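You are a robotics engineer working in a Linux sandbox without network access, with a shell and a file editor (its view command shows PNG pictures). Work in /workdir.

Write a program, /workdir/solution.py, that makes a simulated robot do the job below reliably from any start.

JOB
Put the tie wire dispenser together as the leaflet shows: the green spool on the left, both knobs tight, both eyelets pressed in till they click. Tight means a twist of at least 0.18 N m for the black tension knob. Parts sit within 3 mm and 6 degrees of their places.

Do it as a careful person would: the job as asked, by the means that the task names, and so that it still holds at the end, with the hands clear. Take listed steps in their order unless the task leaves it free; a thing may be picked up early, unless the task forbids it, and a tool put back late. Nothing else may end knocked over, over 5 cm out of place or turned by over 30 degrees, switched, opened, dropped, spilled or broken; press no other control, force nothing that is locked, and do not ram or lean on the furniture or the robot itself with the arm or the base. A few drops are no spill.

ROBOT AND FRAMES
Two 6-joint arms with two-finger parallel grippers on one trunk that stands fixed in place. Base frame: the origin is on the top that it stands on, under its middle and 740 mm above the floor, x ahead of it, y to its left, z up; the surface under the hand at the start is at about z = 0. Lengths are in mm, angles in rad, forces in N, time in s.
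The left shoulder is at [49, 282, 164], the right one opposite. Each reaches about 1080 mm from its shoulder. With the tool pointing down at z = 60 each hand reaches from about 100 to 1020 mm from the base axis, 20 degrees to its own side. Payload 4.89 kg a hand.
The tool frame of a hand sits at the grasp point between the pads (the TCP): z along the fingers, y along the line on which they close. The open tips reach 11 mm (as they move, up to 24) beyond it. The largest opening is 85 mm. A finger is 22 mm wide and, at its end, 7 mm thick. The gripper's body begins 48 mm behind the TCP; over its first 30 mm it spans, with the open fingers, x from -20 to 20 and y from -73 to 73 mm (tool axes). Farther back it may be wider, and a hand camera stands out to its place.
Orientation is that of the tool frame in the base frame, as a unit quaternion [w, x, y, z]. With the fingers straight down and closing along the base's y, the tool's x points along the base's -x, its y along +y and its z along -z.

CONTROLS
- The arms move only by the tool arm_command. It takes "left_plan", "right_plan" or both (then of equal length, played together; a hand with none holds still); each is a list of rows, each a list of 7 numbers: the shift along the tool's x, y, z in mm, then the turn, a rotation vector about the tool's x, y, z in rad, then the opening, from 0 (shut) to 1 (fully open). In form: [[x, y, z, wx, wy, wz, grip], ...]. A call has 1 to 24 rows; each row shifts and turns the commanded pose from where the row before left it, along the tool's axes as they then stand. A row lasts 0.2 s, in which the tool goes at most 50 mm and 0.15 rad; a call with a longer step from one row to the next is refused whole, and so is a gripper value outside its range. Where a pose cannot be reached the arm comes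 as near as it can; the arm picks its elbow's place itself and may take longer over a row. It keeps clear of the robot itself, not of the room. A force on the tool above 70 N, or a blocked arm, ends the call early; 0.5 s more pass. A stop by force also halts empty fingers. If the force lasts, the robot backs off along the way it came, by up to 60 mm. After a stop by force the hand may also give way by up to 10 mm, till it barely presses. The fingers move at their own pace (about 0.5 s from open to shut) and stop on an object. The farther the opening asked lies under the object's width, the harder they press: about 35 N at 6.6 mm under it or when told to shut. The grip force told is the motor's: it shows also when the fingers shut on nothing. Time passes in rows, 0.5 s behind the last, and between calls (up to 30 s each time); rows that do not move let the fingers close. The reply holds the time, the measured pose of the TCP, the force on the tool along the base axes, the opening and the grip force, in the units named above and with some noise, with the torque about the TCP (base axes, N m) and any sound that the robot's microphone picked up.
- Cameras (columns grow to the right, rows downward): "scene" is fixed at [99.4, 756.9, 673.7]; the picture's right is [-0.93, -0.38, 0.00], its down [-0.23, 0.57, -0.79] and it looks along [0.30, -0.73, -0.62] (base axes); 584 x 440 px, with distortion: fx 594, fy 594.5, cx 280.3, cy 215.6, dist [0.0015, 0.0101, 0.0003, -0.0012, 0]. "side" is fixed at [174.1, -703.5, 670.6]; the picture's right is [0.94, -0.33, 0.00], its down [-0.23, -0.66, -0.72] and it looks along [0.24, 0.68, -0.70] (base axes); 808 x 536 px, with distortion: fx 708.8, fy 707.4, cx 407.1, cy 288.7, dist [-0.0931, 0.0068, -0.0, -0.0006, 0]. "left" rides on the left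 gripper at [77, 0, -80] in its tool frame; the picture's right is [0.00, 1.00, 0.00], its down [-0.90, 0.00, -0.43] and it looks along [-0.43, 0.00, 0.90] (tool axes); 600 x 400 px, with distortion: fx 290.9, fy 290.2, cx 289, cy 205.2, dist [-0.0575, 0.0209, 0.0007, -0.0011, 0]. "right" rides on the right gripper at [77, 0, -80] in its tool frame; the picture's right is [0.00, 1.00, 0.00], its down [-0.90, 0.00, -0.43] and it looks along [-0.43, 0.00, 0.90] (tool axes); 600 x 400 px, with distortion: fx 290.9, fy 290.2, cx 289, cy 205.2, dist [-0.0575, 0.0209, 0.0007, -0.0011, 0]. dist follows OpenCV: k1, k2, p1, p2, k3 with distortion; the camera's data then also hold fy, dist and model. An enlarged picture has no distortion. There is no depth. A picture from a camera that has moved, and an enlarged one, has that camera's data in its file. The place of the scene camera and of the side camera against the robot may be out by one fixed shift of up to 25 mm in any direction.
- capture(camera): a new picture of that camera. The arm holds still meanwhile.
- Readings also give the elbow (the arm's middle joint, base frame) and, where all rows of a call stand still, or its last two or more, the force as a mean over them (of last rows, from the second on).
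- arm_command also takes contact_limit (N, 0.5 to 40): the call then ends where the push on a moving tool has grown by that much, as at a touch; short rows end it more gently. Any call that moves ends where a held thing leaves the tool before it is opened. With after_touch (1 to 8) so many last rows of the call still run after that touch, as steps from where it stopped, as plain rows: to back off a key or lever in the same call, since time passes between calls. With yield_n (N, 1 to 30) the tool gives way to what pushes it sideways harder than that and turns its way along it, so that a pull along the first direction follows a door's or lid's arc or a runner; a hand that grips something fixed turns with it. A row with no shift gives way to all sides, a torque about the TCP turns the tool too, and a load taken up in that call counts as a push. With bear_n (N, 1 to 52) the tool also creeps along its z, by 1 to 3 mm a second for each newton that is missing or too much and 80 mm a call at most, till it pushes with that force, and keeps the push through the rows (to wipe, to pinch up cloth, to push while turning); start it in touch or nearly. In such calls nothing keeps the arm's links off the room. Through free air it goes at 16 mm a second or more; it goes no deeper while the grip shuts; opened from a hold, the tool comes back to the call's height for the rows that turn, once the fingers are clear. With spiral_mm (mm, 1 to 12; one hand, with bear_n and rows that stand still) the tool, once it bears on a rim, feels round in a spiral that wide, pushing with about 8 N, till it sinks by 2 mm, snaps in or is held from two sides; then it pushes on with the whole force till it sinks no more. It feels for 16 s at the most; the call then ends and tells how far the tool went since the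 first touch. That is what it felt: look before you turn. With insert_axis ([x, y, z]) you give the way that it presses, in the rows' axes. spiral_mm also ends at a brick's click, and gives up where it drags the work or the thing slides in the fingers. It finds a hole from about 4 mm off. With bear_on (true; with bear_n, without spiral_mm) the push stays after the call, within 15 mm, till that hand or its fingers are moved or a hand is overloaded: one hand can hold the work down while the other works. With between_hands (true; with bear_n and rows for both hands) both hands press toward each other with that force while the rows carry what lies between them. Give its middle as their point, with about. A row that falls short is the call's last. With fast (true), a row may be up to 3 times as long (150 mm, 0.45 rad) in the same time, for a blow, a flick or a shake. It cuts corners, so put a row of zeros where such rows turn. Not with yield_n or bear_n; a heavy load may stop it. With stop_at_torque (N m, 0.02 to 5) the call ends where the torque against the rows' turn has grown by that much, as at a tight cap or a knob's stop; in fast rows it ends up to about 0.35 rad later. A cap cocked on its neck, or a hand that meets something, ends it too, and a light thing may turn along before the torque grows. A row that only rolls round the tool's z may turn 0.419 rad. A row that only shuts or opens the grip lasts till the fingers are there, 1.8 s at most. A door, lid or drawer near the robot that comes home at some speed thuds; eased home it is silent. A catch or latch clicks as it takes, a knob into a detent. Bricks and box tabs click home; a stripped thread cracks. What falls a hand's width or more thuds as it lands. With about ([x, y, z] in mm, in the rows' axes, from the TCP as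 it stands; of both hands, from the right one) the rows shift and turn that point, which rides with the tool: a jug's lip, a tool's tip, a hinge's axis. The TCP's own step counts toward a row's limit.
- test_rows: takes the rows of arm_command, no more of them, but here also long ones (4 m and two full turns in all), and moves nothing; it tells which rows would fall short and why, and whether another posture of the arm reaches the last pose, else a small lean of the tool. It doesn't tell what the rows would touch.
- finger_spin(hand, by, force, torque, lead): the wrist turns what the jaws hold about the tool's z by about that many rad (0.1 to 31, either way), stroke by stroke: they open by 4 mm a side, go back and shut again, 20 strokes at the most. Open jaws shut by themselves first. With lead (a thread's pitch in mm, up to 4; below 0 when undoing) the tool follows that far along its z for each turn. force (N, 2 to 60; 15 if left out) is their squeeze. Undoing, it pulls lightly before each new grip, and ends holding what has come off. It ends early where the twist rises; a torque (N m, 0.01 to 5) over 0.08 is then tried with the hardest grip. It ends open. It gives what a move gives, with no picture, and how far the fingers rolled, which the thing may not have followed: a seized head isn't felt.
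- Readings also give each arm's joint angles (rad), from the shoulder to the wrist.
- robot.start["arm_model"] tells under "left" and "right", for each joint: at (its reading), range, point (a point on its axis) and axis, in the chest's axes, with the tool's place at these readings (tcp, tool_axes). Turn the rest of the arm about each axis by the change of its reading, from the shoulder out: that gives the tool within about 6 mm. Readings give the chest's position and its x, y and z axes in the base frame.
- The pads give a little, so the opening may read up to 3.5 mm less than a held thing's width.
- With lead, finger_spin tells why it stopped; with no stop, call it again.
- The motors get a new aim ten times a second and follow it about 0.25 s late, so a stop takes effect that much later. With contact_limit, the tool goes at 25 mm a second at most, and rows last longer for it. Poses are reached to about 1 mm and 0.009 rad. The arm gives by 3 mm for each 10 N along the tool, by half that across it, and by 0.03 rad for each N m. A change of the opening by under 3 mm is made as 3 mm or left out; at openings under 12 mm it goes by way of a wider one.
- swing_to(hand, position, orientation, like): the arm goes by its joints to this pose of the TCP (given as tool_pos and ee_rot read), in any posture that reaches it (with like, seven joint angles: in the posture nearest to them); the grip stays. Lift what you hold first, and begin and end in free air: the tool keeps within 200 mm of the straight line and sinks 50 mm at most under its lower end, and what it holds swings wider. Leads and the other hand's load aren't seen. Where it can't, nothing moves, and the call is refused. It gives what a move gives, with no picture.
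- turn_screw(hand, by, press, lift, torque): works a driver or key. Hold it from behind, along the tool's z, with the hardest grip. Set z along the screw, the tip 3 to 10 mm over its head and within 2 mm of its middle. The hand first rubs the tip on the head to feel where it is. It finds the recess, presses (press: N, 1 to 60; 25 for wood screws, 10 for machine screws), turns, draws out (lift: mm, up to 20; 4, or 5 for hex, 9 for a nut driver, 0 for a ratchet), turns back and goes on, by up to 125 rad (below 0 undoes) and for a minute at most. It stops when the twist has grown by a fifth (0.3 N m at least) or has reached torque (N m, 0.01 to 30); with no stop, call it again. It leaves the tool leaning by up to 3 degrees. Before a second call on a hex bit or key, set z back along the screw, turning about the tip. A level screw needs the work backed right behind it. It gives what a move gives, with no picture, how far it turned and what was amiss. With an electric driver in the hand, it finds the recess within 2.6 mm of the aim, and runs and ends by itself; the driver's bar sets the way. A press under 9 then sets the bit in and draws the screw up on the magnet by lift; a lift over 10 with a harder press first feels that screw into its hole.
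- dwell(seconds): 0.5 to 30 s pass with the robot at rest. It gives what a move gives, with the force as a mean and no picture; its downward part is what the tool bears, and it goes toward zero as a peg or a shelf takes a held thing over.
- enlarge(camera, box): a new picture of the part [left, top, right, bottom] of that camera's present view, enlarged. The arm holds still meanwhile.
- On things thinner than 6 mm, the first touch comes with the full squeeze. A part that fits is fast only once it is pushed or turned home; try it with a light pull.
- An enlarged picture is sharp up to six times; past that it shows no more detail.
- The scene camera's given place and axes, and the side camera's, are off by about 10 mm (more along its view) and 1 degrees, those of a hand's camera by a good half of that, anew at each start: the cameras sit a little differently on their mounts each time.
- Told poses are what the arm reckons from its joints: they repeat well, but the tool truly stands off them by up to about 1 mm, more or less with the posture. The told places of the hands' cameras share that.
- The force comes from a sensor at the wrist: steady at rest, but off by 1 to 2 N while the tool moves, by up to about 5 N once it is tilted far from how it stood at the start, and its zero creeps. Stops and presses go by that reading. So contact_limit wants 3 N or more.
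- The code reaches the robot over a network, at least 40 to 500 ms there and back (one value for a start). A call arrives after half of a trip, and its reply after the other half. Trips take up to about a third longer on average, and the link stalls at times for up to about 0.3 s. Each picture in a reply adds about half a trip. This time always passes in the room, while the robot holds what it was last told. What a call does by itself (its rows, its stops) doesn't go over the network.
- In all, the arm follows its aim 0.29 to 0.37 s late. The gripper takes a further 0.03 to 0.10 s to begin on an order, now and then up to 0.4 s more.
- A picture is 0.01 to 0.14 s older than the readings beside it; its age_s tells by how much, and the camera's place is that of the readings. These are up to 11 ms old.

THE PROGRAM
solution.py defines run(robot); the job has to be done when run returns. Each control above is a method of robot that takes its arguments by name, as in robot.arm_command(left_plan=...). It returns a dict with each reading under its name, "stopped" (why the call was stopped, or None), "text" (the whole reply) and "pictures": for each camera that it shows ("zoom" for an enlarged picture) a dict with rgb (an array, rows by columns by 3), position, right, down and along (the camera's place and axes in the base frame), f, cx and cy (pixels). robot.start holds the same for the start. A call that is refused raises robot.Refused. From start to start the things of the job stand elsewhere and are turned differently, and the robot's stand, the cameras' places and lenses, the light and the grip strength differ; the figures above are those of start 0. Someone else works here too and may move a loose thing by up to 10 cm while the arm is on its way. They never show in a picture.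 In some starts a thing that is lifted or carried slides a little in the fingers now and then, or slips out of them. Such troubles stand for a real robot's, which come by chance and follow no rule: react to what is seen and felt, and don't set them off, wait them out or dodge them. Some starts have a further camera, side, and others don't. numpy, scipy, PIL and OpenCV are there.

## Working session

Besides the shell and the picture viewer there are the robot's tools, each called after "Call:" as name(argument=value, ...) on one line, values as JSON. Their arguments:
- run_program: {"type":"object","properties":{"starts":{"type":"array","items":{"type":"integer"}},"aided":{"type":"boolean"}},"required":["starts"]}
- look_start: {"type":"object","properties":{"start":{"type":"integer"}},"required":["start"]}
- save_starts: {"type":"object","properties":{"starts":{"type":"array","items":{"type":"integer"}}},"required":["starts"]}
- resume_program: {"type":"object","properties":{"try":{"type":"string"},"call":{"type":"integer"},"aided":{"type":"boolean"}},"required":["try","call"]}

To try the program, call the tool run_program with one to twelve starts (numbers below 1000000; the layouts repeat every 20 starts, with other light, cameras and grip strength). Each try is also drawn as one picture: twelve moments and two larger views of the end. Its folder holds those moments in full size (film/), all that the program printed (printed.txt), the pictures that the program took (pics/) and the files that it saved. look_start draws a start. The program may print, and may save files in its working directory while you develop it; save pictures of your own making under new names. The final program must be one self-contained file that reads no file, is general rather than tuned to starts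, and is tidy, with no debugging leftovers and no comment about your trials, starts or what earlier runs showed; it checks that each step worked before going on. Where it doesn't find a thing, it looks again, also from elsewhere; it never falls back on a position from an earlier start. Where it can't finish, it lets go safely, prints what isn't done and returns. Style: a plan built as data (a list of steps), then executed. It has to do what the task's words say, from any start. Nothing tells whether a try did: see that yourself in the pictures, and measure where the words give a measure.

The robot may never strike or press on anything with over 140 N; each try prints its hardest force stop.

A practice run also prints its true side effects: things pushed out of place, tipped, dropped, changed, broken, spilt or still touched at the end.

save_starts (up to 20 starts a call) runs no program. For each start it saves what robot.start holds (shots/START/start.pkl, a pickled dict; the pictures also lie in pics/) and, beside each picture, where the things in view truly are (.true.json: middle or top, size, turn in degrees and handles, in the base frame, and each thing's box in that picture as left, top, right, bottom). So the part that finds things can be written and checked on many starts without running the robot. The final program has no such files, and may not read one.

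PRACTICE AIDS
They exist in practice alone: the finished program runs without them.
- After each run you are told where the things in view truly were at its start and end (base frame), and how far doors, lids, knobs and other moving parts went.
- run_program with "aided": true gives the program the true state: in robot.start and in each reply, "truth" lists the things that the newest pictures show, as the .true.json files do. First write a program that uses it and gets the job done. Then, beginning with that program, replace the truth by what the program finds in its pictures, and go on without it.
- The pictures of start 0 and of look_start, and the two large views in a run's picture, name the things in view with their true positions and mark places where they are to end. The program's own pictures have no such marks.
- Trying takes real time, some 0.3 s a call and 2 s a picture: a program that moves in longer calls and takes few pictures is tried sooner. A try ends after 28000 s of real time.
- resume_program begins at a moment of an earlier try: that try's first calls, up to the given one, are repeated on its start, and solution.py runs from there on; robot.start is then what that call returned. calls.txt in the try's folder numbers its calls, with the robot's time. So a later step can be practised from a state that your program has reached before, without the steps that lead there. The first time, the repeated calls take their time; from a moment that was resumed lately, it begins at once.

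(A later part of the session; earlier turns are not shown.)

```bash
cd /workdir && cat src/00_head.py src/10_geometry.py src/20_parts.py src/40_arm.py
```

```text
"""Assembles the tie wire dispenser as its leaflet shows."""
import itertools
from contextlib import suppress
from dataclasses import dataclass, replace
from functools import cached_property, lru_cache

import cv2
import numpy as np
from scipy.linalg import block_diag
from scipy.spatial.transform import Rotation


# ---------------------------------------------------------------------------
# Geometry
# ---------------------------------------------------------------------------
X_AXIS, Y_AXIS, UP = np.eye(3)


def rot(vector):
    return Rotation.from_rotvec(vector).as_matrix()


def rotvec(matrix):
    return Rotation.from_matrix(matrix).as_rotvec()


def norm(v):
    return np.linalg.norm(v, axis=-1)


def unit(v):
    v = np.asarray(v, float)
    return v / np.maximum(norm(v), 1e-9)[..., None]


def angle(a, b):
    return np.arccos(np.clip(np.sum(unit(a) * unit(b), -1), -1, 1))


def turn_onto(a, b):
    """The least rotation that takes direction a to direction b."""
    axis = np.cross(a, b)
    if norm(axis) < 1e-9:
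        axis = np.cross(a, X_AXIS if abs(a[0]) < 0.9 else Y_AXIS)
    return rot(unit(axis) * angle(a, b))


def downward(yaw=0.0, pitch=0.0):
    """Tool axes with the fingers down; a positive pitch swings them toward the camera's side."""
    return rot(UP * yaw) @ np.diag([-1.0, 1.0, -1.0]) @ rot(Y_AXIS * pitch)


class Pose:
    """A rigid placement: position p and axes R."""

    def __init__(self, p=(0, 0, 0), R=np.eye(3)):
        self.p, self.R = np.array(p, float), np.array(R, float)

    def __matmul__(self, other):
        return Pose(self.world(other.p), self.R @ other.R)

    @property
    def z(self):
        return self.R[:, 2]

    def inverse(self):
        return Pose(-self.p @ self.R, self.R.T)

    def world(self, points):
        return np.asarray(points, float) @ self.R.T + self.p

    def local(self, points):
        return (np.asarray(points, float) - self.p) @ self.R

    def shifted(self, shift):
        return Pose(self.p + shift, self.R)

    def toward(self, other, share):
        turn = rot(rotvec(self.R.T @ other.R) * share)
        return Pose(self.p + (other.p - self.p) * share, self.R @ turn)

    def gap(self, other):
        """Distance and angle to another pose."""
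        return norm(other.p - self.p), norm(rotvec(self.R.T @ other.R))


def circle(x, y, z, radius, count):
    a = (np.arange(count) + 0.5) * 2 * np.pi / count
    radial = np.stack([np.cos(a), np.sin(a), 0 * a], 1)
    return radial * radius + [x, y, z], np.cross(UP, radial)


def line(a, b, spacing):
    a, b = np.asarray(a, float), np.asarray(b, float)
    count = int(np.clip(norm(b - a) / spacing + 0.3, 2, 60))
    share = (np.arange(count)[:, None] + 0.5) / count
    return a + (b - a) * share, np.tile(unit(b - a), (count, 1))


class Shape:
    """A solid of upright rods (x, y, z0, z1, r) and boxes (x0, x1, y0, y1, z0, z1).

    rims (x, y, z, r) are circles seen on its faces; spacing is that of its edge samples.
    """

    def __init__(self, rods=(), boxes=(), rims=(), spacing=2.5):
        self.rods = np.array(rods, float).reshape(-1, 5)
        self.boxes = np.sort(np.array(boxes, float).reshape(-1, 3, 2), axis=2)
        self.spacing = spacing
        circles = [(x, y, z, r) for x, y, z0, z1, r in self.rods for z in (z0, z1)] + list(rims)
        edges = [circle(*c, int(np.clip(6.3 * c[3] / spacing, 16, 48))) for c in circles]
        for box in self.boxes:
            corners = np.array(list(itertools.product(*box)))
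            edges += [line(corners[i], corners[i | bit], spacing)
                      for i in range(8) for bit in (1, 2, 4) if not i & bit]
        self.points, self.tangents = (np.concatenate(e) for e in zip(*edges))
        self.radius = norm(self.points).max()
        ends = np.concatenate([self.boxes[:, :, 0], self.boxes[:, :, 1], self.points])
        self.middle, self.half = (ends.max(0) + ends.min(0)) / 2, np.ptp(ends, axis=0) / 2

    def outline(self, eye):
        """Points and tangents of all edges, with the rods' flanks as they show from eye."""
        edges = [(self.points, self.tangents)]
        for x, y, z0, z1, r in self.rods:
            bearing = np.arctan2(eye[1] - y, eye[0] - x)
            spread = np.arccos(r / max(np.hypot(eye[0] - x, eye[1] - y), r))
            for a in (bearing - spread, bearing + spread):
                foot = [x + r * np.cos(a), y + r * np.sin(a)]
                edges.append(line(foot + [z0], foot + [z1], self.spacing))
        return (np.concatenate(e) for e in zip(*edges))

    def hides(self, points, eye, grow=-0.15):
        """Which of the points the solid, grown by that much, hides from eye."""
        ray = eye - points + 1e-9
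        hidden = np.zeros(len(points), bool)
        for box in self.boxes:
            t = np.sort((box + [-grow, grow] - points[:, :, None]) / ray[:, :, None], axis=2)
            hidden |= np.maximum(t[:, :, 0].max(1), 0) < np.minimum(t[:, :, 1].min(1), 1)
        for x, y, z0, z1, r in self.rods:
            t = np.sort(([z0 - grow, z1 + grow] - points[:, 2:]) / ray[:, 2:], axis=1)
            offset, flat = points[:, :2] - [x, y], ray[:, :2]
            a = np.sum(flat ** 2, 1)
            middle = -np.sum(offset * flat, 1) / a
            half = np.sqrt(np.maximum(middle ** 2 - (np.sum(offset ** 2, 1) - (r + grow) ** 2) / a, 0))
            hidden |= (np.maximum(np.maximum(t[:, 0], middle - half), 0)
                       < np.minimum(np.minimum(t[:, 1], middle + half), 1))
        return hidden

    def distance(self, points):
        """Signed distance of points from the solid."""
        excesses = [np.abs(points - box.mean(1)) - np.ptp(box, axis=1) / 2 for box in self.boxes]
        excesses += [np.stack([norm(points[..., :2] - [x, y]) - r,
                               np.abs(points[..., 2] - (z0 + z1) / 2) - (z1 - z0) / 2], -1)
                     for x, y, z0, z1, r in self.rods]
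        return np.min([norm(np.maximum(e, 0)) + np.minimum(e.max(-1), 0) for e in excesses], axis=0)


# ---------------------------------------------------------------------------
# The dispenser's parts, the work board and the gripper
# ---------------------------------------------------------------------------
@dataclass(frozen=True, eq=False)
class Kind:
    """A sort of part. Its origin is the middle of the body that the fingers take, z its axis."""
    name: str
    shape: Shape
    width: float        # across that body
    height: float       # of that body
    stand: float        # of the origin over a top that the part stands on
    colour: str
    count: int
    reversible: bool = True


def ring(radius, height, bore, spacing):
    return Shape([(0, 0, -height / 2, height / 2, radius)], spacing=spacing,
                 rims=[(0, 0, -height / 2, bore), (0, 0, height / 2, bore)])


SPOOL = Shape([(0, 0, -25, -22, 27.4), (0, 0, -22, 22, 26.4), (0, 0, 22, 25, 27.4)],
              rims=[(0, 0, -25, 7.5), (0, 0, 25, 7.5)], spacing=4)
EYELET_HOLE_Y, LEG_Y = 48.0, 72.0
PAD = Kind("brake pad", ring(20.78, 8.4, 6.3, 2.8), 42, 9, 4.5, "cork", 2)
GREEN_SPOOL = Kind("green spool", SPOOL, 54.8, 50, 25, "green", 1)
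BARE_SPOOL = Kind("bare spool", SPOOL, 54.8, 50, 25, "grey", 1)
COLLAR = Kind("thrust collar", ring(12.87, 11.4, 6.4, 2), 26, 12, 6, "blue", 2)
KNOB = Kind("tension knob", Shape([(0, 0, -5, 5, 15.65), (0, 0, -10.5, -5, 9.3)],
                                  rims=[(0, 0, 5.5, 15.15), (0, 0, 5.5, 4.8), (0, 0, -10.5, 5)], spacing=2.2),
            31.6, 11, 10.5, "black", 2, False)
EYELET = Kind("guide eyelet", Shape([(0, 0, -4.5, 4.5, 9), (0, 0, -12, -4.5, 4.75)],
                                    rims=[(0, 0, 5, 8.5), (0, 0, 5, 3.75)], spacing=1.5),
              18, 10, 12, "white", 2, False)
BRIDGE = Kind("guide bridge", Shape([(0, s * LEG_Y, -54, -4, 5) for s in (-1, 1)], [(-11, 11, -84, 84, -4, 4)],
                                    [(0, s * EYELET_HOLE_Y, z, 5.4) for s in (-1, 1) for z in (-4, 4)], 4),
              22, 8, 54, "grey", 1, False)
KINDS = (GREEN_SPOOL, BARE_SPOOL, PAD, COLLAR, BRIDGE, KNOB, EYELET)

# Foot and board share one frame: its origin lies on the board under the middle of the foot.
SPINDLE_X, SPINDLE_Y, SPINDLE_TOP = 27.3, 48.0, 95.0
SOCKET_X, BOARD_TOP = -41.7, 14.0
FOOT = Shape(
    [rod for s in (-1, 1) for rod in ((SOCKET_X, s * LEG_Y, 15.5, 30.8, 10.75),
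                                      (SPINDLE_X, s * SPINDLE_Y, 15.5, 82.8, 5.9),
                                      (SPINDLE_X, s * SPINDLE_Y, 84.8, 94, 3.9))],
    [(-63.85, 63.85, -93.73, 93.73, 1, 14.7)],
    [rim for s in (-1, 1) for rim in ((SOCKET_X, s * LEG_Y, 30.8, 5.9),
                                      (SPINDLE_X, s * SPINDLE_Y, SPINDLE_TOP, 3))])
SOCKETS = Shape(FOOT.rods[::3], rims=[(SOCKET_X, s * LEG_Y, 30.8, 5.9) for s in (-1, 1)], spacing=1.5)
BOARD = Shape(boxes=[(-160, 140, -430, 430, -BOARD_TOP, 0), (-73, 73, -103, 103, 0, 6),
                     (73, 107, -379.5, -200.5, 0, 14), (-17, 17, -337, -233, 0, 7.5)], spacing=8)
SHEET, SHEET_LEAN = Shape(boxes=[(0, 0.5, -210, 210, 0, 306)], spacing=6), 0.524
LEAFLET = Shape(boxes=[(-4, 170, -215, 215, -20, 312)], spacing=15)
BEHIND_BOARD = Shape(boxes=[(-20, 170, -350, 350, -20, 312)], spacing=15)
MAST = Shape(boxes=[(-130, 80, -45, 45, 0, 120), (-130, 25, -45, 45, 0, 900)], spacing=15)
TABLE = Shape(boxes=[(-400, 900, -1200, 1200, -100, 0)], spacing=900)
WALL = Shape(boxes=[(380, 700, -1200, 1200, 0, 1500)], spacing=900)
ARM_BASES = Shape([(60, y, 0, 20, 80) for y in (-420, 420)])


@dataclass(eq=False)
class Thing:
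    """A solid at a place; kind is set where it is one of the parts."""
    shape: Shape
    pose: Pose
    kind: Kind = None

    def moved(self, pose):
        return Thing(self.shape, pose, self.kind)

    def hides(self, points, eye, grow=-0.15):
        return self.shape.hides(self.pose.local(points), self.pose.local(eye), grow)

    @cached_property
    def points(self):
        return self.pose.world(self.shape.points)

    @cached_property
    def middle(self):
        return self.pose.world(self.shape.middle)

    def distance(self, points, enough=np.inf):
        """Signed distances of points from the solid; those over enough may be given too small."""
        local = self.pose.local(points)
        result = (np.abs(local - self.shape.middle) - self.shape.half).max(-1)
        near = result < enough
        if near.any():
            result[near] = self.shape.distance(local[near])
        return result

    def gap(self, other, enough):
        """The distance from another thing, up to enough."""
        if norm(self.middle - other.middle) - norm(self.shape.half) - norm(other.shape.half) > enough:
            return enough
        return min(self.distance(other.points, enough).min(), other.distance(self.points, enough).min(), enough)

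    def edges(self, eye):
        """Points and tangents of the edges that face the eye."""
        local_eye = self.pose.local(eye)
        points, tangents = self.shape.outline(local_eye)
        shown = ~self.shape.hides(points, local_eye)
        return self.pose.world(points[shown]), tangents[shown] @ self.pose.R.T


def part_at(kind, pose):
    return Thing(kind.shape, pose, kind)


MAX_OPENING, PAD_HALF, PAD_LENGTH = 85.0, 11.0, 37.5
CAMERA = Pose([77, 0, -80], np.array([[0, 1, 0], [-0.9023, 0, -0.4311], [-0.4311, 0, 0.9023]]).T)
CAMERA_PITCH = 0.4456       # the pitch of the tool at which its camera looks straight down


def tip(opening):
    """How far the fingertips reach beyond the TCP."""
    return np.sqrt(57.3 ** 2 - (opening / 2 - 6) ** 2) - 33.1


@lru_cache(None)
def fingers(opening):
    """Both fingers in the tool frame, pads first."""
    y, z = opening / 2, tip(opening)
    links = [(PAD_HALF, y, y + 7.5, z - PAD_LENGTH, z),
             (PAD_HALF, y + 7, y + 14, z - PAD_LENGTH, z - 6),
             (14, y + 7, y + 23, z - PAD_LENGTH, z - 22),
             (20, y, y + 32, z - 58, z - PAD_LENGTH)]
    return Shape(boxes=[(-x, x, s * y0, s * y1, z0, z1) for x, y0, y1, z0, z1 in links for s in (-1, 1)],
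                 spacing=3.5)


HAND = Shape([(0, 0, -142, -102, 43)],
             [(-22, 22, -30, 30, -102, -48), (-20, 20, -70, 70, -100, -52),
              (62, 102, -24, 24, -114, -72), (38, 70, -16, 16, -142, -105), (-58, -28, -22, 22, -122, -78)],
             spacing=12)


# ---------------------------------------------------------------------------
# The arms, and keeping them clear of things
# ---------------------------------------------------------------------------
SHOULDER = np.array([60.0, -420.0, 164.0])      # on the right arm's base axis
UPPER_ARM, FOREARM, WRIST_SIDE, WRIST_AHEAD, TOOL_LENGTH = 425.0, 392.0, 134.0, 100.0, 242.0
JOINT_LOW, JOINT_HIGH = np.array([(-1.7, 2.4), (-1.4, 1.7), (0.4, 2.775), (-1.0, 4.5), (0.4, 2.74), (-2.95, 2.95)]).T
# From the base to the flange: each link's radius and the number of balls that stand for it.
LINKS = ((85, 3), (75, 4), (55, 8), (62, 3), (45, 8), (48, 3), (48, 3), (46, 3))
BALL_LINK = np.repeat(np.arange(len(LINKS)), [count for _, count in LINKS])
BALL_SHARE = np.concatenate([np.linspace(0, 1, count) for _, count in LINKS])[:, None]
BALL_RADIUS = np.array(LINKS)[BALL_LINK, 0]
JOINT_CAP = 14.0                                # by how much a joint's housing stands out of its ball
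FINGER_MARGIN, HAND_MARGIN, LINK_MARGIN, TRAVEL_SLACK = 1.2, 5.0, 10.0, 15.0
ROW_SHIFT, ROW_TURN, ROW_ROLL = 45.0, 0.135, 0.41


class Arm:
    """An arm's kinematics, elbow up. The last joint counts as a roll about the tool's z."""

    def __init__(self, side):
        self.side, self.mirror = side, np.array([1.0, -side, 1.0])

    def mirrored(self, pose):
        return Pose(pose.p * self.mirror, pose.R * self.mirror * self.mirror[:, None])

    def joints(self, pose, leeway=0.0):
        """The joint angles that give the pose; None if it is out of reach."""
        pose = self.mirrored(pose)
        wrist = pose.p - TOOL_LENGTH * pose.z - SHOULDER
        radius = np.hypot(wrist[0], wrist[1])
        if radius < WRIST_SIDE + 20 - 100 * min(leeway, 0.1):
            return None
        swing = np.arctan2(wrist[1], wrist[0]) - np.arcsin(WRIST_SIDE / radius)
        out = np.array([np.cos(swing), np.sin(swing), 0])
        bend = np.arccos(np.clip(pose.z[1] * out[0] - pose.z[0] * out[1], -1, 1))
        lean = np.arctan2(-pose.z @ out, -pose.z[2])
        ahead = np.cos(lean) * out - np.sin(lean) * UP
        a, b = (wrist - WRIST_AHEAD * ahead) @ out, wrist[2] - WRIST_AHEAD * ahead[2]
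        elbow = np.arccos(np.clip((a * a + b * b - UPPER_ARM ** 2 - FOREARM ** 2) / (2 * UPPER_ARM * FOREARM), -1, 1))
        lift = np.arctan2(a, b) - np.arctan2(FOREARM * np.sin(elbow), UPPER_ARM + FOREARM * np.cos(elbow))
        roll = np.arctan2(ahead @ pose.R[:, 1], -ahead @ pose.R[:, 0])
        q = np.array([swing, lift, elbow, lift + elbow - lean, bend, -self.side * roll])
        return q if np.all((q > JOINT_LOW - leeway) & (q < JOINT_HIGH + leeway)) else None

    def chain(self, q):
        """The tool's pose at these joint angles, and the middles of the balls that stand for the links."""
        out, aside = np.array([(np.cos(q[0]), np.sin(q[0]), 0), (-np.sin(q[0]), np.cos(q[0]), 0)])
        upper, fore, raised = (np.sin(a) * out + np.cos(a) * UP for a in (q[1], q[1] + q[2], q[1] + q[2] - q[3]))
        ahead = np.cross(aside, raised)
        z = np.cos(q[4]) * aside - np.sin(q[4]) * raised
        axes = np.column_stack([-ahead, np.cross(ahead, z), z]) @ rot(UP * -self.side * q[5])
        nodes = SHOULDER + np.cumsum([-120 * UP, 120 * UP, 138 * aside, UPPER_ARM * upper, -131 * aside,
                                      FOREARM * fore, 127 * aside, WRIST_AHEAD * ahead, 100 * z], axis=0)
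        balls = nodes[BALL_LINK] * (1 - BALL_SHARE) + nodes[BALL_LINK + 1] * BALL_SHARE
        return self.mirrored(Pose(nodes[-2] + TOOL_LENGTH * z, axes)), balls * self.mirror


def hand_at(pose, opening, load=None):
    """Fingers, hand and what they hold, as things."""
    bodies = [Thing(fingers(round(opening)), pose), Thing(HAND, pose)]
    return bodies + ([load.moved(pose @ load.pose)] if load else [])


def straight(start, goal, step=ROW_SHIFT, turn=ROW_TURN):
    """Poses on the straight way to the goal, a row apart."""
    distance, bend = start.gap(goal)
    count = int(max(distance / step, bend / turn)) + 1
    return [start.toward(goal, (i + 1) / count) for i in range(count)]


class Space:
    """What an arm has to keep clear of: things, itself, the balls of the other arm, and poses that are barred."""

    def __init__(self, arm, things, other_balls, barred=()):
        self.arm, self.things, self.other_balls, self.barred = arm, things, other_balls, barred

    def slack(self, pose, opening, load=None, leeway=0.0):
        """How much room the arm has beyond its margins, up to TRAVEL_SLACK."""
        q = self.arm.joints(pose, leeway)
        if q is None or any(np.all(np.less(pose.gap(barred), (15, 0.3))) for barred in self.barred):
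            return -np.inf
        balls = self.arm.chain(q)[1]
        moving, wrist, trunk = BALL_LINK >= 2, BALL_LINK >= 6, BALL_LINK <= 2
        between = norm(balls[:, None] - np.vstack([balls, self.other_balls])) - BALL_RADIUS[:, None]
        between -= np.tile(BALL_RADIUS, 2)
        gaps = [between[moving, len(balls):].min(), between[wrist, :trunk.sum()].min()]
        gaps += [(thing.distance(balls[moving], 100) - BALL_RADIUS[moving]).min() - JOINT_CAP for thing in self.things]
        near = np.concatenate([BALL_LINK <= 4, BALL_LINK >= 0])
        centres, radii = np.vstack([balls, self.other_balls])[near], np.tile(BALL_RADIUS, 2)[near]
        bodies = hand_at(pose, opening, load)
        gaps += [(body.distance(centres, 110) - radii).min() for body in bodies]
        return min(TRAVEL_SLACK, min(gaps) - LINK_MARGIN,
                   *(body.gap(thing, TRAVEL_SLACK + margin + 1) - margin
                     for body, margin in zip(bodies, (FINGER_MARGIN, HAND_MARGIN, 0)) for thing in self.things))

    def swing(self, start, goal):
        """Poses, a row apart, by which the joints turn evenly from start to goal; None if either is out of reach."""
        first, last = self.arm.joints(start, 0.1), self.arm.joints(goal, 0.1)
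        if first is None or last is None:
            return None
        shares = np.linspace(0, 1, 13)
        poses = [self.arm.chain(first + (last - first) * share)[0] for share in shares]
        rows = np.cumsum([0] + [np.max(np.divide(a.gap(b), (0.9 * ROW_SHIFT, 0.95 * ROW_TURN))) + 1e-6
                                for a, b in zip(poses, poses[1:])])
        return [self.arm.chain(first + (last - first) * share)[0]
                for share in np.interp(np.linspace(0, rows[-1], int(rows[-1]) + 2), rows, shares)]

    def climb(self, start, level, opening, load):
        """Poses from start up to the level, straight or else on a slant from or to the arm's base; None if barred."""
        rise, least = level - start.p[2], min(self.slack(start, opening, load, 0.1), 0) - 1
        if rise <= 0:
            return [start]
        outward = unit((start.p - SHOULDER * self.arm.mirror) * [1, 1, 0])
        for slant in (0, 0.5, -0.5, 1.2, -1.2):
            leg = straight(start, start.shifted(rise * (UP + slant * outward)), 30)
            if all(self.slack(pose, opening, load, 0.1) > least for pose in leg):
                return [start] + leg
        return None

    def routes(self, start, goal, opening, load):
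        """Clear ways to the goal, the lowest first: up, across and down."""
        def slack(pose):
            return self.slack(pose, opening, load, 0.1)

        climb = lru_cache(None)(self.climb)
        levels = [level for level in range(60, 480, 35) if level > min(start.p[2], goal.p[2]) + 15]
        tightest = max(min(0, slack(start), slack(goal)) - 2, -15)
        for wanted, level in itertools.product((TRAVEL_SLACK, 5, tightest), [0] + levels):
            up, down = (climb(pose, level, opening, load) for pose in (start, goal))
            across = up and down and self.swing(up[-1], down[-1])
            if across and all(slack(pose) >= wanted for pose in down[-1:] + across):
                yield up[1:] + across[1:] + down[-2::-1]

    def detours(self, start, goal, opening, load):
        """Clear ways to the goal through a pose in which the tool stands upright, high over the board."""
        for y in (start.p[1], goal.p[1], self.arm.side * 200):
            via = Pose([330, np.clip(y, -250, 250), 330], downward())
            legs = [next(self.routes(a, b, opening, load), None) for a, b in ((start, via), (via, goal))]
            if all(legs):
                yield legs[0] + legs[1]
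```

```bash
cd /workdir && cat src/50_robot.py src/55_bench.py; cat dev/p8.py; cat dev/ed.py
```

```text
# ---------------------------------------------------------------------------
# A hand: moving, gripping and taking pictures
# ---------------------------------------------------------------------------
MAX_ROWS = 24
GIVE = np.array([0.15, 0.15, 0.3])      # mm by which the arm gives to a newton, along the tool's axes


class Mishap(Exception):
    """Something didn't go as planned, and the step has to be taken up afresh."""


class NoWay(Mishap):
    """The arm can't get to a pose that was planned."""


class Hand:
    """One arm with its gripper and its camera."""

    def __init__(self, robot, name, readings):
        self.robot, self.name, self.readings = robot, name, readings
        self.arm = Arm(1 if name == "left" else -1)
        self.lens = robot.start["pictures"][name]
        self.opening = MAX_OPENING      # as last asked for
        self.kind = self.grip = None    # of the part that it holds
        self.mount, self.wood = Pose(), (0, 0, 0)
        self.foot = None                # as this hand's camera has it
        self.clicked = False            # since it began to put in its last part
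        self.aside = Pose([370, self.arm.side * 560, 400], downward())
        self.bias = np.zeros(3)         # of the pictures' told places against the readings
        self.equations = np.eye(4, 5) * [0.2, 0.2, 0.2, 0.03, 0]     # for that bias and the camera's setback
        self.aim = self.pose            # the commanded pose, as reckoned from the rows
        self.agreed = 1                 # calls on end whose readings bore that reckoning out

    def reading(self, name):
        return np.array(self.readings[f"{self.name}_{name}"], float)

    @property
    def pose(self):
        axes = Rotation.from_quat(np.roll(self.reading("ee_rot"), -1)).as_matrix()
        return Pose(self.reading("tool_pos") + self.bias, axes)

    @property
    def width(self):
        return float(np.clip(self.reading("grip_width"), 0, MAX_OPENING))

    @property
    def load(self):
        return self.grip and part_at(self.kind, self.grip.held)

    @property
    def roll(self):
        return -self.arm.side * self.reading("joint angles")[-1]

    def bodies(self):
        return hand_at(self.pose, self.width, self.load)

    def balls(self):
        return self.arm.chain([*np.delete(self.reading("joint angles"), 2)[:5], self.roll])[1]

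    def holds(self):
        """Whether the fingers are pressing on something as wide as the part they were to take."""
        return bool(self.grip and -4 < self.width - self.grip.width < 2.5 and self.reading("grip_force") > 5)

    def row(self, shift=(0, 0, 0), turn=(0, 0, 0)):
        return [*map(float, shift), *map(float, turn), float(self.opening / MAX_OPENING)]

    def rows(self, poses):
        return [self.row(a.local(b.p), rotvec(a.R.T @ b.R)) for a, b in zip([self.aim] + poses, poses)]

    def command(self, rows, **options):
        """Plays the rows and tells whether they were stopped; a part that slips out is a mishap."""
        reply = self.robot.arm_command(**{f"{self.name}_plan": rows}, **options)
        self.readings.update(reply)
        self.clicked |= any(sound in str(reply.get("heard")) for sound in ("snap", "click"))
        way, pose = [self.aim], self.pose
        for row in rows:
            start = way[-1]
            way += [start @ Pose(np.multiply(row[:3], share), rot(np.multiply(row[3:6], share)))
                    for share in np.arange(1, 11) / 10]
        self.aim = way[-1]
        if "line" in (reply["stopped"] or ""):
            self.aim = min(way, key=lambda aim: np.dot(aim.gap(pose), (1, LEVER)))
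        elif reply["stopped"] or "spiral_mm" in options:
            self.aim = pose
        elif "bear_n" in options:
            self.aim = self.aim @ Pose(UP * (self.aim.local(pose.p)[2] + GIVE[2] * options["bear_n"]))
        if self.grip and not self.holds():
            raise Mishap(f"the {self.kind.name} is no longer in the {self.name} hand")
        return bool(reply["stopped"])

    def follow(self, path, **options):
        """Goes through the poses, one a row. Tells whether a stop that was asked for came; any other is a mishap."""
        while path:
            lead_in = straight(self.aim, path[0], 49, 0.148)
            if len(lead_in) > 2:
                raise Mishap(f"the {self.name} arm fell short")
            count = MAX_ROWS - len(lead_in) + 1
            if self.command(self.rows(lead_in + path[1:count]), **options):
                if not options:
                    raise Mishap(f"the {self.name} arm was stopped: {self.readings['stopped']}")
                return True
            if not options:
                astray = np.any(np.greater(self.aim.gap(self.pose), (1.6, 0.02)))
                self.agreed = 1 if astray else self.agreed + 1
                self.aim = self.aim.toward(self.pose, max(1 / self.agreed, 0.25))
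            path = path[count:]
        return False

    def reaches(self, path):
        """Whether the robot holds that it can follow the path."""
        every = len(path) // (MAX_ROWS - 2) + 1
        reply = self.robot.test_rows(**{f"{self.name}_plan": self.rows(path[every - 1:-1:every] + path[-1:])})
        return "fall short" not in reply["text"]

    def move(self, goal, step=20.0):
        """Goes straight to the goal, and makes sure that it is there."""
        for _ in range(3):
            self.follow(straight(self.aim, goal, step))
            if self.agreed > 1:
                return
        if norm(self.pose.p - goal.p) > 4:
            raise Mishap(f"the {self.name} arm can't get to its place")

    def rise(self, height, step=20.0):
        self.follow(straight(self.aim, self.aim.shifted(UP * height), step) + [self.aim.shifted(UP * height)])

    def lift(self, height):
        """Raises what it holds, gently; what turns out to be fast to something is let go."""
        if self.touch(self.aim.shifted(UP * height), 12 if self.kind.shape is SPOOL else 6.5) > 4:
            self.open_to(self.width + 12)
            raise Mishap(f"the {self.kind.name} is caught on something")

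    def ease(self, idle):
        """A row that gives way to the sideways force that has come on since the idle reading."""
        return self.row((self.reading("ft_force") - idle) @ self.aim.R * GIVE * [1, 1, 0])

    def touch(self, goal, force=6.0):
        """Feels its way straight to the goal; gives the distance by which a touch left it short."""
        self.follow(straight(self.aim, goal, 4.5), contact_limit=force)
        return norm(self.pose.p - goal.p)

    def open_to(self, opening):
        self.grip, self.opening = None, min(opening, MAX_OPENING)
        self.command([self.row()])

    def take(self, kind, grip):
        """Shuts the fingers on a part; tells whether they have it."""
        self.open_to(grip.width - 10 if grip.width > 24 else 0)
        self.kind, self.grip = kind, grip
        if not self.holds():
            self.grip = None
        return bool(self.grip)

    def picture(self, point=None, span=0.0):
        """An enlarged picture that takes in span mm around the point, or all that the camera sees."""
        size = np.array(self.lens["rgb"].shape[1::-1])
        middle, half = size / 2, size / 2
        if point is not None:
            seen = (self.pose @ CAMERA @ self.mount).local(point)
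            ray = seen[:2] / max(seen[2], 1)
            ray *= 1 + self.lens.get("dist", [0])[0] * min(ray @ ray, 1)
            half = half * np.clip(self.lens["f"] * span / max(seen[2], 1) / size[1], 1 / 6, 1)
            middle = np.clip(ray * self.lens["f"] + [self.lens["cx"], self.lens["cy"]], half, size - half)
        box = [int(round(x)) for x in (*(middle - half), *(middle + half))]
        self.readings.update(self.robot.enlarge(camera=self.name, box=box))
        return self.readings["pictures"]["zoom"]

    def view(self, point=None, span=0.0, screens=()):
        view = View(self.picture(point, span), self.mount, self.wood)
        view.tool = self.tool_under(view.told)
        view.screens = [Thing(fingers(round(self.width)), view.tool), *screens]
        return view

    def tool_under(self, camera):
        """The tool's pose that goes with a camera's told place, and the readings brought in line with it.

        They have a bias along the base's axes, and the camera may sit set back along its line of sight.
        """
        tool = camera @ CAMERA.inverse()
        self.equations = np.vstack([self.equations,
                                    np.column_stack([np.eye(3), -camera.z, tool.p - self.reading("tool_pos")])])
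        *bias, setback = np.linalg.lstsq(self.equations[:, :4], self.equations[:, 4], rcond=None)[0]
        self.bias, self.aim = np.array(bias), self.aim.shifted(bias - self.bias)
        return tool.shifted(camera.z * setback)


# ---------------------------------------------------------------------------
# The bench: what is known of it, getting about over it, and looking at it
# ---------------------------------------------------------------------------
# Places of a camera from the foot (ahead, out to its own side, up), with the tool's pitch.
VIEWPOINTS = ((-60, 290, 520, 0.25), (-10, 150, 470, 0.3), (-130, 420, 450, 0.3), (60, 380, 490, 0.4))
# Yaw, pitch and distance of the looks at the foot by which a camera's mount is found.
CALIBRATION_LOOKS = ((0, 0.45, 340), (-1.3, 0, 250), (0, -0.25, 250), (1.3, 0, 250))
CLEAR_HEIGHT = 400.0


def replanning(action, *arguments):
    """Does the action; where it finds no way, that pose is barred and it plans anew."""
    for _ in range(8):
        with suppress(NoWay):
            return action(*arguments)
    return action(*arguments)


class Bench:
    """Both hands and the things around them."""

    def __init__(self, robot):
        readings = dict(robot.start)
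        self.hands = [Hand(robot, name, readings) for name in ("left", "right")]
        self.table, self.mast = Thing(TABLE, Pose()), Thing(MAST, Pose())
        self.board = self.foot = None
        self.clutter = []       # the leaflet, and heaps of cloth
        self.loose = []         # parts that lie about
        self.filled = []        # seats that have their part
        self.doubted = []       # parts seen from afar that a close look didn't bear out
        self.barred = []        # hands and poses that the robot declined

    def other(self, hand):
        return self.hands[hand is self.hands[0]]

    def mounted(self, foot):
        return [part_at(seat.kind, foot.pose @ seat.pose) for seat in self.filled]

    def things(self, hand, without=None):
        """All that is known to be on the bench, as this hand has it."""
        foot = hand.foot or self.foot
        dispenser = [Thing(WALL, self.board.pose), self.board, foot, *self.mounted(foot)] if foot else []
        loose = [part for part in self.loose if part is not without]
        return [self.table, self.mast] + self.clutter + dispenser + loose

    def space(self, hand, without=None, alone=False):
        """What the hand has to keep clear of; alone, if the other is taken to be parked."""
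        other = self.other(hand)
        balls = other.arm.chain(other.arm.joints(other.aside))[1] if alone else other.balls()
        return Space(hand.arm, self.things(hand, without) + ([] if alone else other.bodies()),
                     balls, [pose for whose, pose in self.barred if whose is hand])

    def try_travel(self, hand, goal, opening, onward=()):
        """Goes to the goal if there is a clear way, and the arm can also go onward from there; tells whether it did."""
        space, trip = self.space(hand), (hand.aim, goal, max(hand.width, opening or 0), hand.load)
        for route in itertools.chain(itertools.islice(space.routes(*trip), 0, 7, 3), space.detours(*trip)):
            if hand.reaches(route + list(onward)):
                hand.opening = opening or hand.opening
                hand.follow(route + [goal])
                return True
        return False

    def travel(self, hand, goal, opening=None, onward=()):
        """Goes to a planned pose; one that it can't get to is barred from further plans."""
        if not self.try_travel(hand, goal, opening, onward):
            self.barred.append((hand, [goal, *onward][-1]))
            raise NoWay(f"the {hand.name} hand has no clear way")

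    def go_to(self, hand, pose):
        """Goes to one of the fixed places."""
        away = np.any(np.greater(hand.pose.gap(pose), (10, 0.1)))
        if away and not self.try_travel(hand, pose, None if hand.grip else MAX_OPENING):
            raise Mishap(f"the {hand.name} hand has no clear way")

    def park(self, hand):
        self.go_to(hand, hand.aside)

    def overlook(self, index):
        """Brings each hand to a viewpoint over its own half of the bench."""
        ahead, aside, height, pitch = VIEWPOINTS[index]
        x, y, _ = self.board.pose.p if self.board else (350, 0, 0)
        for hand in sorted(self.hands, key=lambda hand: hand.arm.side * hand.pose.p[1]):
            self.go_to(hand, aimed(np.array([x + ahead, y + hand.arm.side * aside, height]), 0, downward(0, pitch)))

    def look(self, hand, point, span, without=None, screens=()):
        """A view of that span around the point, with whatever may stand in its way."""
        sight = line(hand.pose.world(CAMERA.p), point, 20)[0]
        things = [thing for thing in self.things(hand, without) if thing not in (self.board, self.table)]
        things += [self.board.moved(self.board.pose.shifted(-3 * UP)), *self.other(hand).bodies()[:2], *screens]
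        return hand.view(point, span, [thing for thing in things if thing.distance(sight, span).min() < span])

    def survey(self):
        """Finds the foot, sets each camera by it, and finds the leaflet, other clutter and the parts."""
        for hand in self.hands:
            hand.wood = (0, 0, 0)
            hand.rise(max(CLEAR_HEIGHT - hand.pose.p[2], 0), 40)
        self.sight_foot()
        self.board = Thing(BOARD, self.foot.pose)
        self.clutter = [find_leaflet([], self.board)]
        for hand in self.hands:
            self.set_camera(hand)
        self.foot = self.hands[0].foot.moved(self.hands[0].foot.pose.toward(self.hands[1].foot.pose, 0.5))
        self.board = Thing(BOARD, Pose([*self.foot.pose.p[:2], BOARD_TOP], self.foot.pose.R))
        self.overlook(0)
        wide = [hand.view() for hand in self.hands]
        for hand, view in zip(self.hands, wide):
            hand.wood = wood_tone(view, self.board)
            view.tones -= hand.wood
        self.clutter = [find_leaflet(wide, self.board)]
        self.clutter += [heap for view in wide for heap in find_heaps(view, self.foot)]
        self.search(KINDS)

    def sight_foot(self):
        for index in range(len(VIEWPOINTS)):
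            self.overlook(index)
            for hand in self.hands:
                self.foot = find_foot(hand.view())
                if self.foot:
                    return
        raise Mishap("the dispenser's foot is nowhere to be seen")

    def set_camera(self, hand):
        """Finds how the camera sits on its mount, and the foot's exact place, from several sides."""
        self.park(self.other(hand))
        middle, views = self.foot.pose.world([0, 0, 26]), []
        for yaw, pitch, distance in CALIBRATION_LOOKS:
            self.go_to(hand, aimed(middle, distance, downward(hand.arm.side * yaw, pitch)))
            views.append(hand.view(middle, 210))
        foot, mount = calibrate(self.foot, views)
        if min(view.match(foot) for view in views) < 0.45:
            raise Mishap(f"the {hand.name} camera doesn't make out the foot")
        hand.foot, hand.mount = foot, mount

    def missing(self, kind):
        return kind.count - sum(x.kind is kind for x in self.loose + self.filled + [h for h in self.hands if h.grip])

    def search(self, kinds):
        """Looks from one viewpoint after another till all parts of these kinds are accounted for."""
        for index in range(len(VIEWPOINTS)):
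            if not any(self.missing(kind) for kind in kinds):
                return
            self.overlook(index)
            tiles = [(hand, hand.view([self.board.pose.p[0] + ahead, hand.pose.p[1], 0], 400 + 30 * index))
                     for hand in self.hands for ahead in (-130, 110)]
            for kind in kinds:
                self.follow_leads(kind, tiles, index)

    def follow_leads(self, kind, tiles, failures):
        """Enlarges the likeliest signs of a kind of part, and notes the parts that they turn out to be."""
        leads = []
        for hand, tile in tiles if self.missing(kind) else ():
            fixtures = [self.foot, self.mast, Thing(ARM_BASES, Pose()), *self.clutter, *tile.screens]
            found = bar_leads(tile, [self.board, self.foot]) if kind is BRIDGE else round_leads(kind, tile, self.board)
            for merit, lead in found:
                unlikely = any(thing.hides(lead.pose.p[None], tile.camera.p, 8)[0] for thing in fixtures)
                leads.append((merit * (0.3 if unlikely else 1), 0.2 * unlikely, hand, tile, lead))
        tried, tries = [], self.missing(kind) + 3 + 2 * failures
        least = {KNOB: 0.76, EYELET: 0.76, BRIDGE: 0.62}.get(kind, 0.68) - 0.05 * failures
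        for _, doubt, hand, tile, lead in sorted(leads, key=lambda entry: -entry[0]):
            if not self.missing(kind) or len(tried) == tries:
                return
            known = self.loose + self.mounted(self.foot)
            if (any(norm(lead.pose.p - spot) < 0.6 * kind.width for spot in tried)
                    or any(part.hides(lead.pose.p[None], tile.camera.p, 2)[0] for part in known)):
                continue
            tried.append(lead.pose.p)
            view = self.look(hand, lead.pose.p, 3 * kind.shape.radius + 20)
            part = recognise(attitudes(lead, view), [view], 0.8 * kind.shape.radius)
            if part and -15 < part.pose.p[2] < 130 and all(norm(part.pose.p - x.pose.p) > 9 for x in known):
                doubt += 0.1 * sum(x.kind is kind and x.distance(part.points).max() < 15 for x in self.doubted)
                if view.match(part) > least + doubt:
                    self.loose.append(part)

    def look_closely(self, hand, target, known_as, earlier):
        """A view of the target from close by, and from another side than in the earlier views."""
        radius = target.shape.radius
        tool = plan_look(self.space(hand, known_as), hand.pose, target, 195 + radius, earlier)
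        if tool is None:
            raise Mishap(f"the {hand.name} hand can't get a close look")
        self.travel(hand, tool, MAX_OPENING)
        return self.look(hand, target.pose.p, 2.2 * radius + 36, known_as)

    def inspect(self, hand, part):
        """Looks at a loose part from close by and from several sides; gives it as it truly lies."""
        self.park(self.other(hand))
        kind, views, lead = part.kind, [], part
        for _ in range(3):
            views.append(replanning(self.look_closely, hand, lead, part, views))
            found = recognise(attitudes(lead, views[-1]), views[-2:], 30)
            lead = found or lead
            if found and len(views) > 1:
                found = come_to_rest(found, [self.table, self.board, hand.foot], views[-1].camera.p)
                self.loose[self.loose.index(part)] = found
                return found
            if lead is part and len(views) > 1:
                break
        self.loose.remove(part)
        self.doubted.append(part)
        raise Mishap(f"the {kind.name} isn't where it was seen")
exec(open('dev/p1.py').read().split("if __name__")[0])
rng=np.random.default_rng(0); b=world(14,rng); h=b.hands[0]
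plan=[x.seat for x in build_plan() if x.action is Fitter.place]; seat=[x for x in plan if x.kind is COLLAR][1]; b.filled=plan[:plan.index(seat)]
b.board=Thing(BOARD,Pose([374.35,30.2,14]))
part=part_at(COLLAR,Pose([199.1,335.8,5.9])); b.loose=[part]; sp=b.space(h,part,alone=True)
for deg in (0,15,22,30,37,45,52,60,-15,-22,-30,-37,-45,-52,-60):
    fam=grips_across("top",Pose(),26,12,np.radians(deg),np.arange(-10,10.1,1),np.arange(-2,10,.5))
    best=None; reach=[]
    for yaw in np.arange(0,6.28,.0873):
        P=Pose(part.pose.p,rot(UP*yaw)); t=fam[0].tool(P)
        if h.arm.joints(t) is None: continue
        if sp.slack(t.shifted(-t.z*20),26)<-12: continue
        reach.append(round(np.degrees(yaw)))
        tools=[g.tool(P) for g in fam]; gaps=fingertip_gaps(sp,tools,(26,34),.5)
        for i in np.argsort(-gaps)[:3]:
            s=min(sp.slack(tools[i].shifted(-tools[i].z*back),34) for back in (0,20,40,60)); s2=sp.slack(tools[i].shifted(UP*40),26)
            v=(round(min(gaps[i]-1.2,s,s2),2),round(gaps[i],2),round(s,1),round(s2,1),round(np.degrees(yaw)),fam[i].held.p,round(fam[i].cost,2),h.arm.joints(tools[i]))
            if best is None or v[0]>best[0]: best=v
    print(deg,reach[:1],reach[-1:],len(reach),*(best or []))
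def sub(f,a,b,n=1):
    p='src/'+f if not f.startswith('dev') else f
    import glob
    p=glob.glob(p+'*')[0]
    s=open(p).read()
    assert s.count(a)>=1,('missing',f,a[:60])
    assert n==0 or s.count(a)==n,('count',f,s.count(a),a[:60])
    open(p,'w').write(s.replace(a,b))
def between(f,a,b,new):
    import glob
    p=glob.glob('src/'+f+'*')[0]; s=open(p).read(); i=s.index(a); j=s.index(b,i) if b else len(s)
    open(p,'w').write(s[:i]+new+s[j:])
```

```bash
cd /workdir && cat dev/p1.py; ls runs | tail -30; python dev/p8.py; grep -n "collar" runs/024_start314/printed.txt | head -20
```

```text
exec(open('dev/base.py').read())
import json
class R: pass
def truth(s):
    th={}
    for f in sorted(glob.glob(f'shots/{s}/pics/*.true.json')):
        for t in json.load(open(f))['things']: th[t['name'],tuple(t['centre'])]=t
    return list(th.values())
def setpose(h,P):
    q=h.arm.joints(P,.1); r=h.readings; n=h.name
    h.aim=P; r[n+'_tool_pos']=P.p; r[n+'_ee_rot']=np.roll(Rotation.from_matrix(P.R).as_quat(),1); r[n+'_joint angles']=np.insert(q*[1,1,1,1,1,-h.arm.side],2,0)
def world(s,rng):
    robot=R(); robot.start=pickle.load(open(f'shots/{s}/start.pkl','rb')); b=Fitter(robot); T=truth(s)
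    B=[t['centre'] for t in T if 'board' in t['name']]; F=np.array(B[0])+[10,0,0] if B else np.array([t['centre'] for t in T if 'leaflet' in t['name']][0])*[1,0,0]-[262,0,0]; b.foot=Thing(FOOT,Pose([F[0],F[1],14])); b.board=Thing(BOARD,b.foot.pose)
    for h in b.hands: h.foot=b.foot; setpose(h,h.aside)
    lf=[t for t in T if 'leaflet' in t['name']][0]
    b.clutter=[Thing(LEAFLET,Pose([lf['centre'][0]-96.5,lf['centre'][1],0],rot(UP*np.radians(lf['yaw']+90))@rot(Y_AXIS*SHEET_LEAN))),
       Thing(Shape(boxes=[(-109,109,-127,127,0,45),(-84,84,-102,102,0,130)],spacing=20),Pose([F[0]-21,F[1]+580,0]))]
    sup=[b.table,b.board]
    for t in T:
        K=kind_of(t)
        if not K: continue
        c=np.array(t['centre'],float); tl=np.radians(t['tilt']%180); best=None
        if K is BRIDGE: cands=[Pose(c,rot(UP*np.radians(t['yaw']+90))@rot(X_AXIS*p)@rot(Y_AXIS*sg*tl)) for sg in(1,-1) for p in (np.arange(-.16,.17,.04) if tl else [0])]; cands=[P@Pose([0,0,25]) for P in cands]
        else: cands=[Pose(c,rot(UP*a)@rot(Y_AXIS*tl))@Pose([0,0,{KNOB:2.5,EYELET:3.5}.get(K,0)]) for a in YAWS+rng.uniform(0,.26)]; rng.shuffle(cands)
        g=lambda P:min(x.distance(K.shape.points@P.R.T+P.p).min() for x in sup)
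        P=max(cands,key=lambda P:round(min(g(P),0)*2))
        if g(P)>-4 or K is BRIDGE: P=P.shifted(UP*(.2-g(P)))
        p=part_at(K,P); b.loose.append(p)
    return b
def go(b,h,goal,tag):
    t0=time.time(); r=next(b.space(h).routes(h.pose,goal,max(h.width,30),h.load),None)
    if r is None: print('      NO ROUTE',tag)
    setpose(h,goal); return len(r or [])
if __name__=='__main__':
  rng=np.random.default_rng(0)
  for s in map(int,sys.argv[1:]):
    b=world(s,rng); tt=time.time(); rows=0
    for st in build_plan():
        if st.action is not Fitter.place: continue
        seat=st.seat; goal=b.seat_goal(seat); t0=time.time()
        part=next((p for p in b.loose if p.kind is seat.kind),None)
        if part is None: print(s,st.name,'absent'); b.filled.append(seat); continue
        for rep in range(3):
            h=b.hands[int(part.pose.p[1]<0)]; setpose(b.other(h),b.other(h).aside); views=[]; h.readings[h.name+'_grip_width']=85
            for i in range(2):
                P=plan_look(b.space(h,part),h.pose,part,195+part.kind.shape.radius,views)
                if P is None: print(s,st.name,'NO LOOK'); break
                rows+=go(b,h,P,'look'); v=R(); v.camera=P@CAMERA; views.append(v)
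            try: pk=b.plan_fetch(part,seat,goal,h)
            except Mishap as e: print(s,st.name,'FAIL',part.pose.p,part.pose.z,round(time.time()-t0,1)); b.loose.remove(part); break
            h2=pk.hand; setpose(b.other(h2),b.other(h2).aside); tool=pk.grip.tool(pk.part.pose); g=pk.grip
            h2.readings[h2.name+'_grip_width']=pk.opening; rows+=go(b,h2,tool.shifted(-tool.z*APPROACH),'pre'); b.loose.remove(part)
            h2.kind,h2.grip=part.kind,g; h2.readings[h2.name+'_grip_width']=g.width; setpose(h2,tool.shifted(UP*40))
            way='direct' if pk.goal is goal else 'pass' if pk.goal is OTHER_HAND else 'ELSEWHERE' if pk.goal is ELSEWHERE else 'stage'
            if pk.goal is OTHER_HAND:
                tk=passing_grip(g); o=b.other(h2); m=plan_passing(b.space(h2,alone=True),b.space(o,alone=True),g,tk)
                if m is None: print('NO MEETING'); break
                rows+=go(b,h2,g.tool(m.pose),'give'); T=tk.tool(m.pose); rows+=go(b,o,T.shifted(-T.z*APPROACH),'take'); way+=' %s st %.0f %.0f'%(m.pose.p,g.held.inverse().p[1],tk.held.inverse().p[1])
                setpose(o,T); h2.grip=None; setpose(h2,h2.pose.shifted(-h2.pose.z*80)); o.kind,o.grip=BRIDGE,tk; o.readings[o.name+'_grip_width']=22; setpose(o,T.shifted(-T.z*80)); rows+=go(b,h2,h2.aside,'away'); h2=o
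            G=goal if pk.goal is OTHER_HAND else b.as_held(h2) if pk.goal is ELSEWHERE else pk.goal; 
            if G is not goal:
                sp=[b.space(e,alone=True) for e in b.hands]; hd=[p for p in G.poses if any(lies_open(s_,part_at(h2.kind,p)) for s_ in sp)]
                print('   handy',len(hd),'of',len(G.poses))
                if plan_placing(b.space(h2),h2.grip,replace(G,poses=hd)): G=replace(G,poses=hd)
            pl=plan_placing(b.space(h2),h2.grip,G)
            if pl is None: print(s,st.name,'NO PLACING'); h2.grip=None; break
            T=h2.grip.tool(pl.pose); rows+=go(b,h2,T.shifted(UP*(G.entry+16)),'carry'); h2.grip=None
            if pk.cost>1.5 or way!='direct' or time.time()-t0>4: print(s,st.name[:17].ljust(17),part.pose.p.round(),'tilt %d'%np.degrees(angle(part.pose.z,UP)),h2.name[0] if h2 is not h else '',g.face if part.kind is BRIDGE else '','tau %d lean %d'%(np.degrees(g.tilt),np.degrees(angle(tool.z,-UP))),'gc %.1f play %d cost %.1f drop %d'%(g.cost,pk.opening-g.width,pk.cost,pl.drop),way,'%.1fs'%(time.time()-t0))
            setpose(h2,T.shifted(UP*(G.entry+45)))
            if G is goal: break
            part=part_at(part.kind,pl.pose); b.loose.insert(0,part)
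        b.filled.append(seat)
    print(s,'rows',rows,'cpu',round(time.time()-tt))
021_start209
021_start211
021_start220
021_start225
021_start8
022_start209
023_start1000
023_start1001
023_start1002
023_start1003
023_start1004
023_start1005
023_start1006
023_start1007
023_start1008
023_start1009
023_start1010
023_start1011
024_start312
024_start313
024_start314
024_start315
024_start316
024_start317
024_start318
024_start319
024_start332
024_start334
024_start335
024_start337
0 [] [] 0
15 [] [] 0
22 [295] [345] 11 -6.51 -5.31 -6.1 -2.6 305 [-10.     0.    25.27] 3.15 [ 0.12 -0.42  2.74  2.06  1.85  0.8 ]
30 [0] [355] 21 -2.17 2.05 -1.7 -2.2 340 [-10.     0.    21.27] 1.34 [-0.03 -0.24  2.64  1.91  1.76  0.33]
37 [0] [355] 26 3.8 5.0 4.2 7.1 0 [-10.     0.    24.77] 3.1 [-0.18 -0.14  2.58  1.8   1.68  0.14]
45 [0] [355] 30 2.86 5.0 2.9 15.0 0 [-10.     0.    24.27] 2.82 [-0.16  0.    2.51  1.74  1.68  0.11]
52 [0] [355] 31 0.81 5.0 0.8 15.0 0 [-10.     0.    24.27] 2.96 [-0.15  0.12  2.45  1.67  1.69  0.09]
60 [0] [355] 30 -3.53 5.0 -3.5 15.0 0 [-10.     0.    24.27] 3.12 [-0.14  0.25  2.37  1.58  1.69  0.07]
-15 [] [] 0
-22 [115] [180] 14 3.8 5.0 4.1 10.8 170 [10.    0.   23.77] 2.27 [-0.16 -0.43  2.72  1.92  1.69 -2.83]
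-30 [90] [175] 18 2.52 5.0 2.5 15.0 170 [10.    0.   24.77] 2.96 [-0.11 -0.26  2.64  1.88  1.71 -2.89]
-37 [80] [170] 19 -0.17 3.3 -0.2 15.0 165 [10.    0.   21.27] 1.39 [-0.04 -0.11  2.58  1.84  1.75 -2.9 ]
-45 [70] [160] 19 -7.08 -5.88 -7.1 15.0 70 [ 8.    0.   24.27] 2.78 [ 0.75 -0.09  2.77  2.3   2.28 -2.12]
-52 [65] [155] 16 -12.63 -5.59 -12.6 13.4 130 [10.    0.   23.77] 2.54 [ 0.35  0.14  2.44  1.75  1.98 -2.8 ]
-60 [] [] 0
1:202 left thrust collar: there is no room to grip the thrust collar
2:256 right thrust collar: there is no room to grip the thrust collar
3:282 right thrust collar: there is no room to grip the thrust collar
4:307 right thrust collar: there is no room to grip the thrust collar
5:332 right thrust collar: there is no room to grip the thrust collar
6:358 right thrust collar: there is no room to grip the thrust collar
7:385 right thrust collar: there is no room to grip the thrust collar
8:412 right thrust collar: there is no room to grip the thrust collar
9:438 right thrust collar: there is no room to grip the thrust collar
10:470 Not done: right thrust collar, left knob started, left knob tight, right knob started, right knob tight, guide bridge, left eyelet set in, left eyelet clicked home, right eyelet set in, right eyelet clicked home
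```

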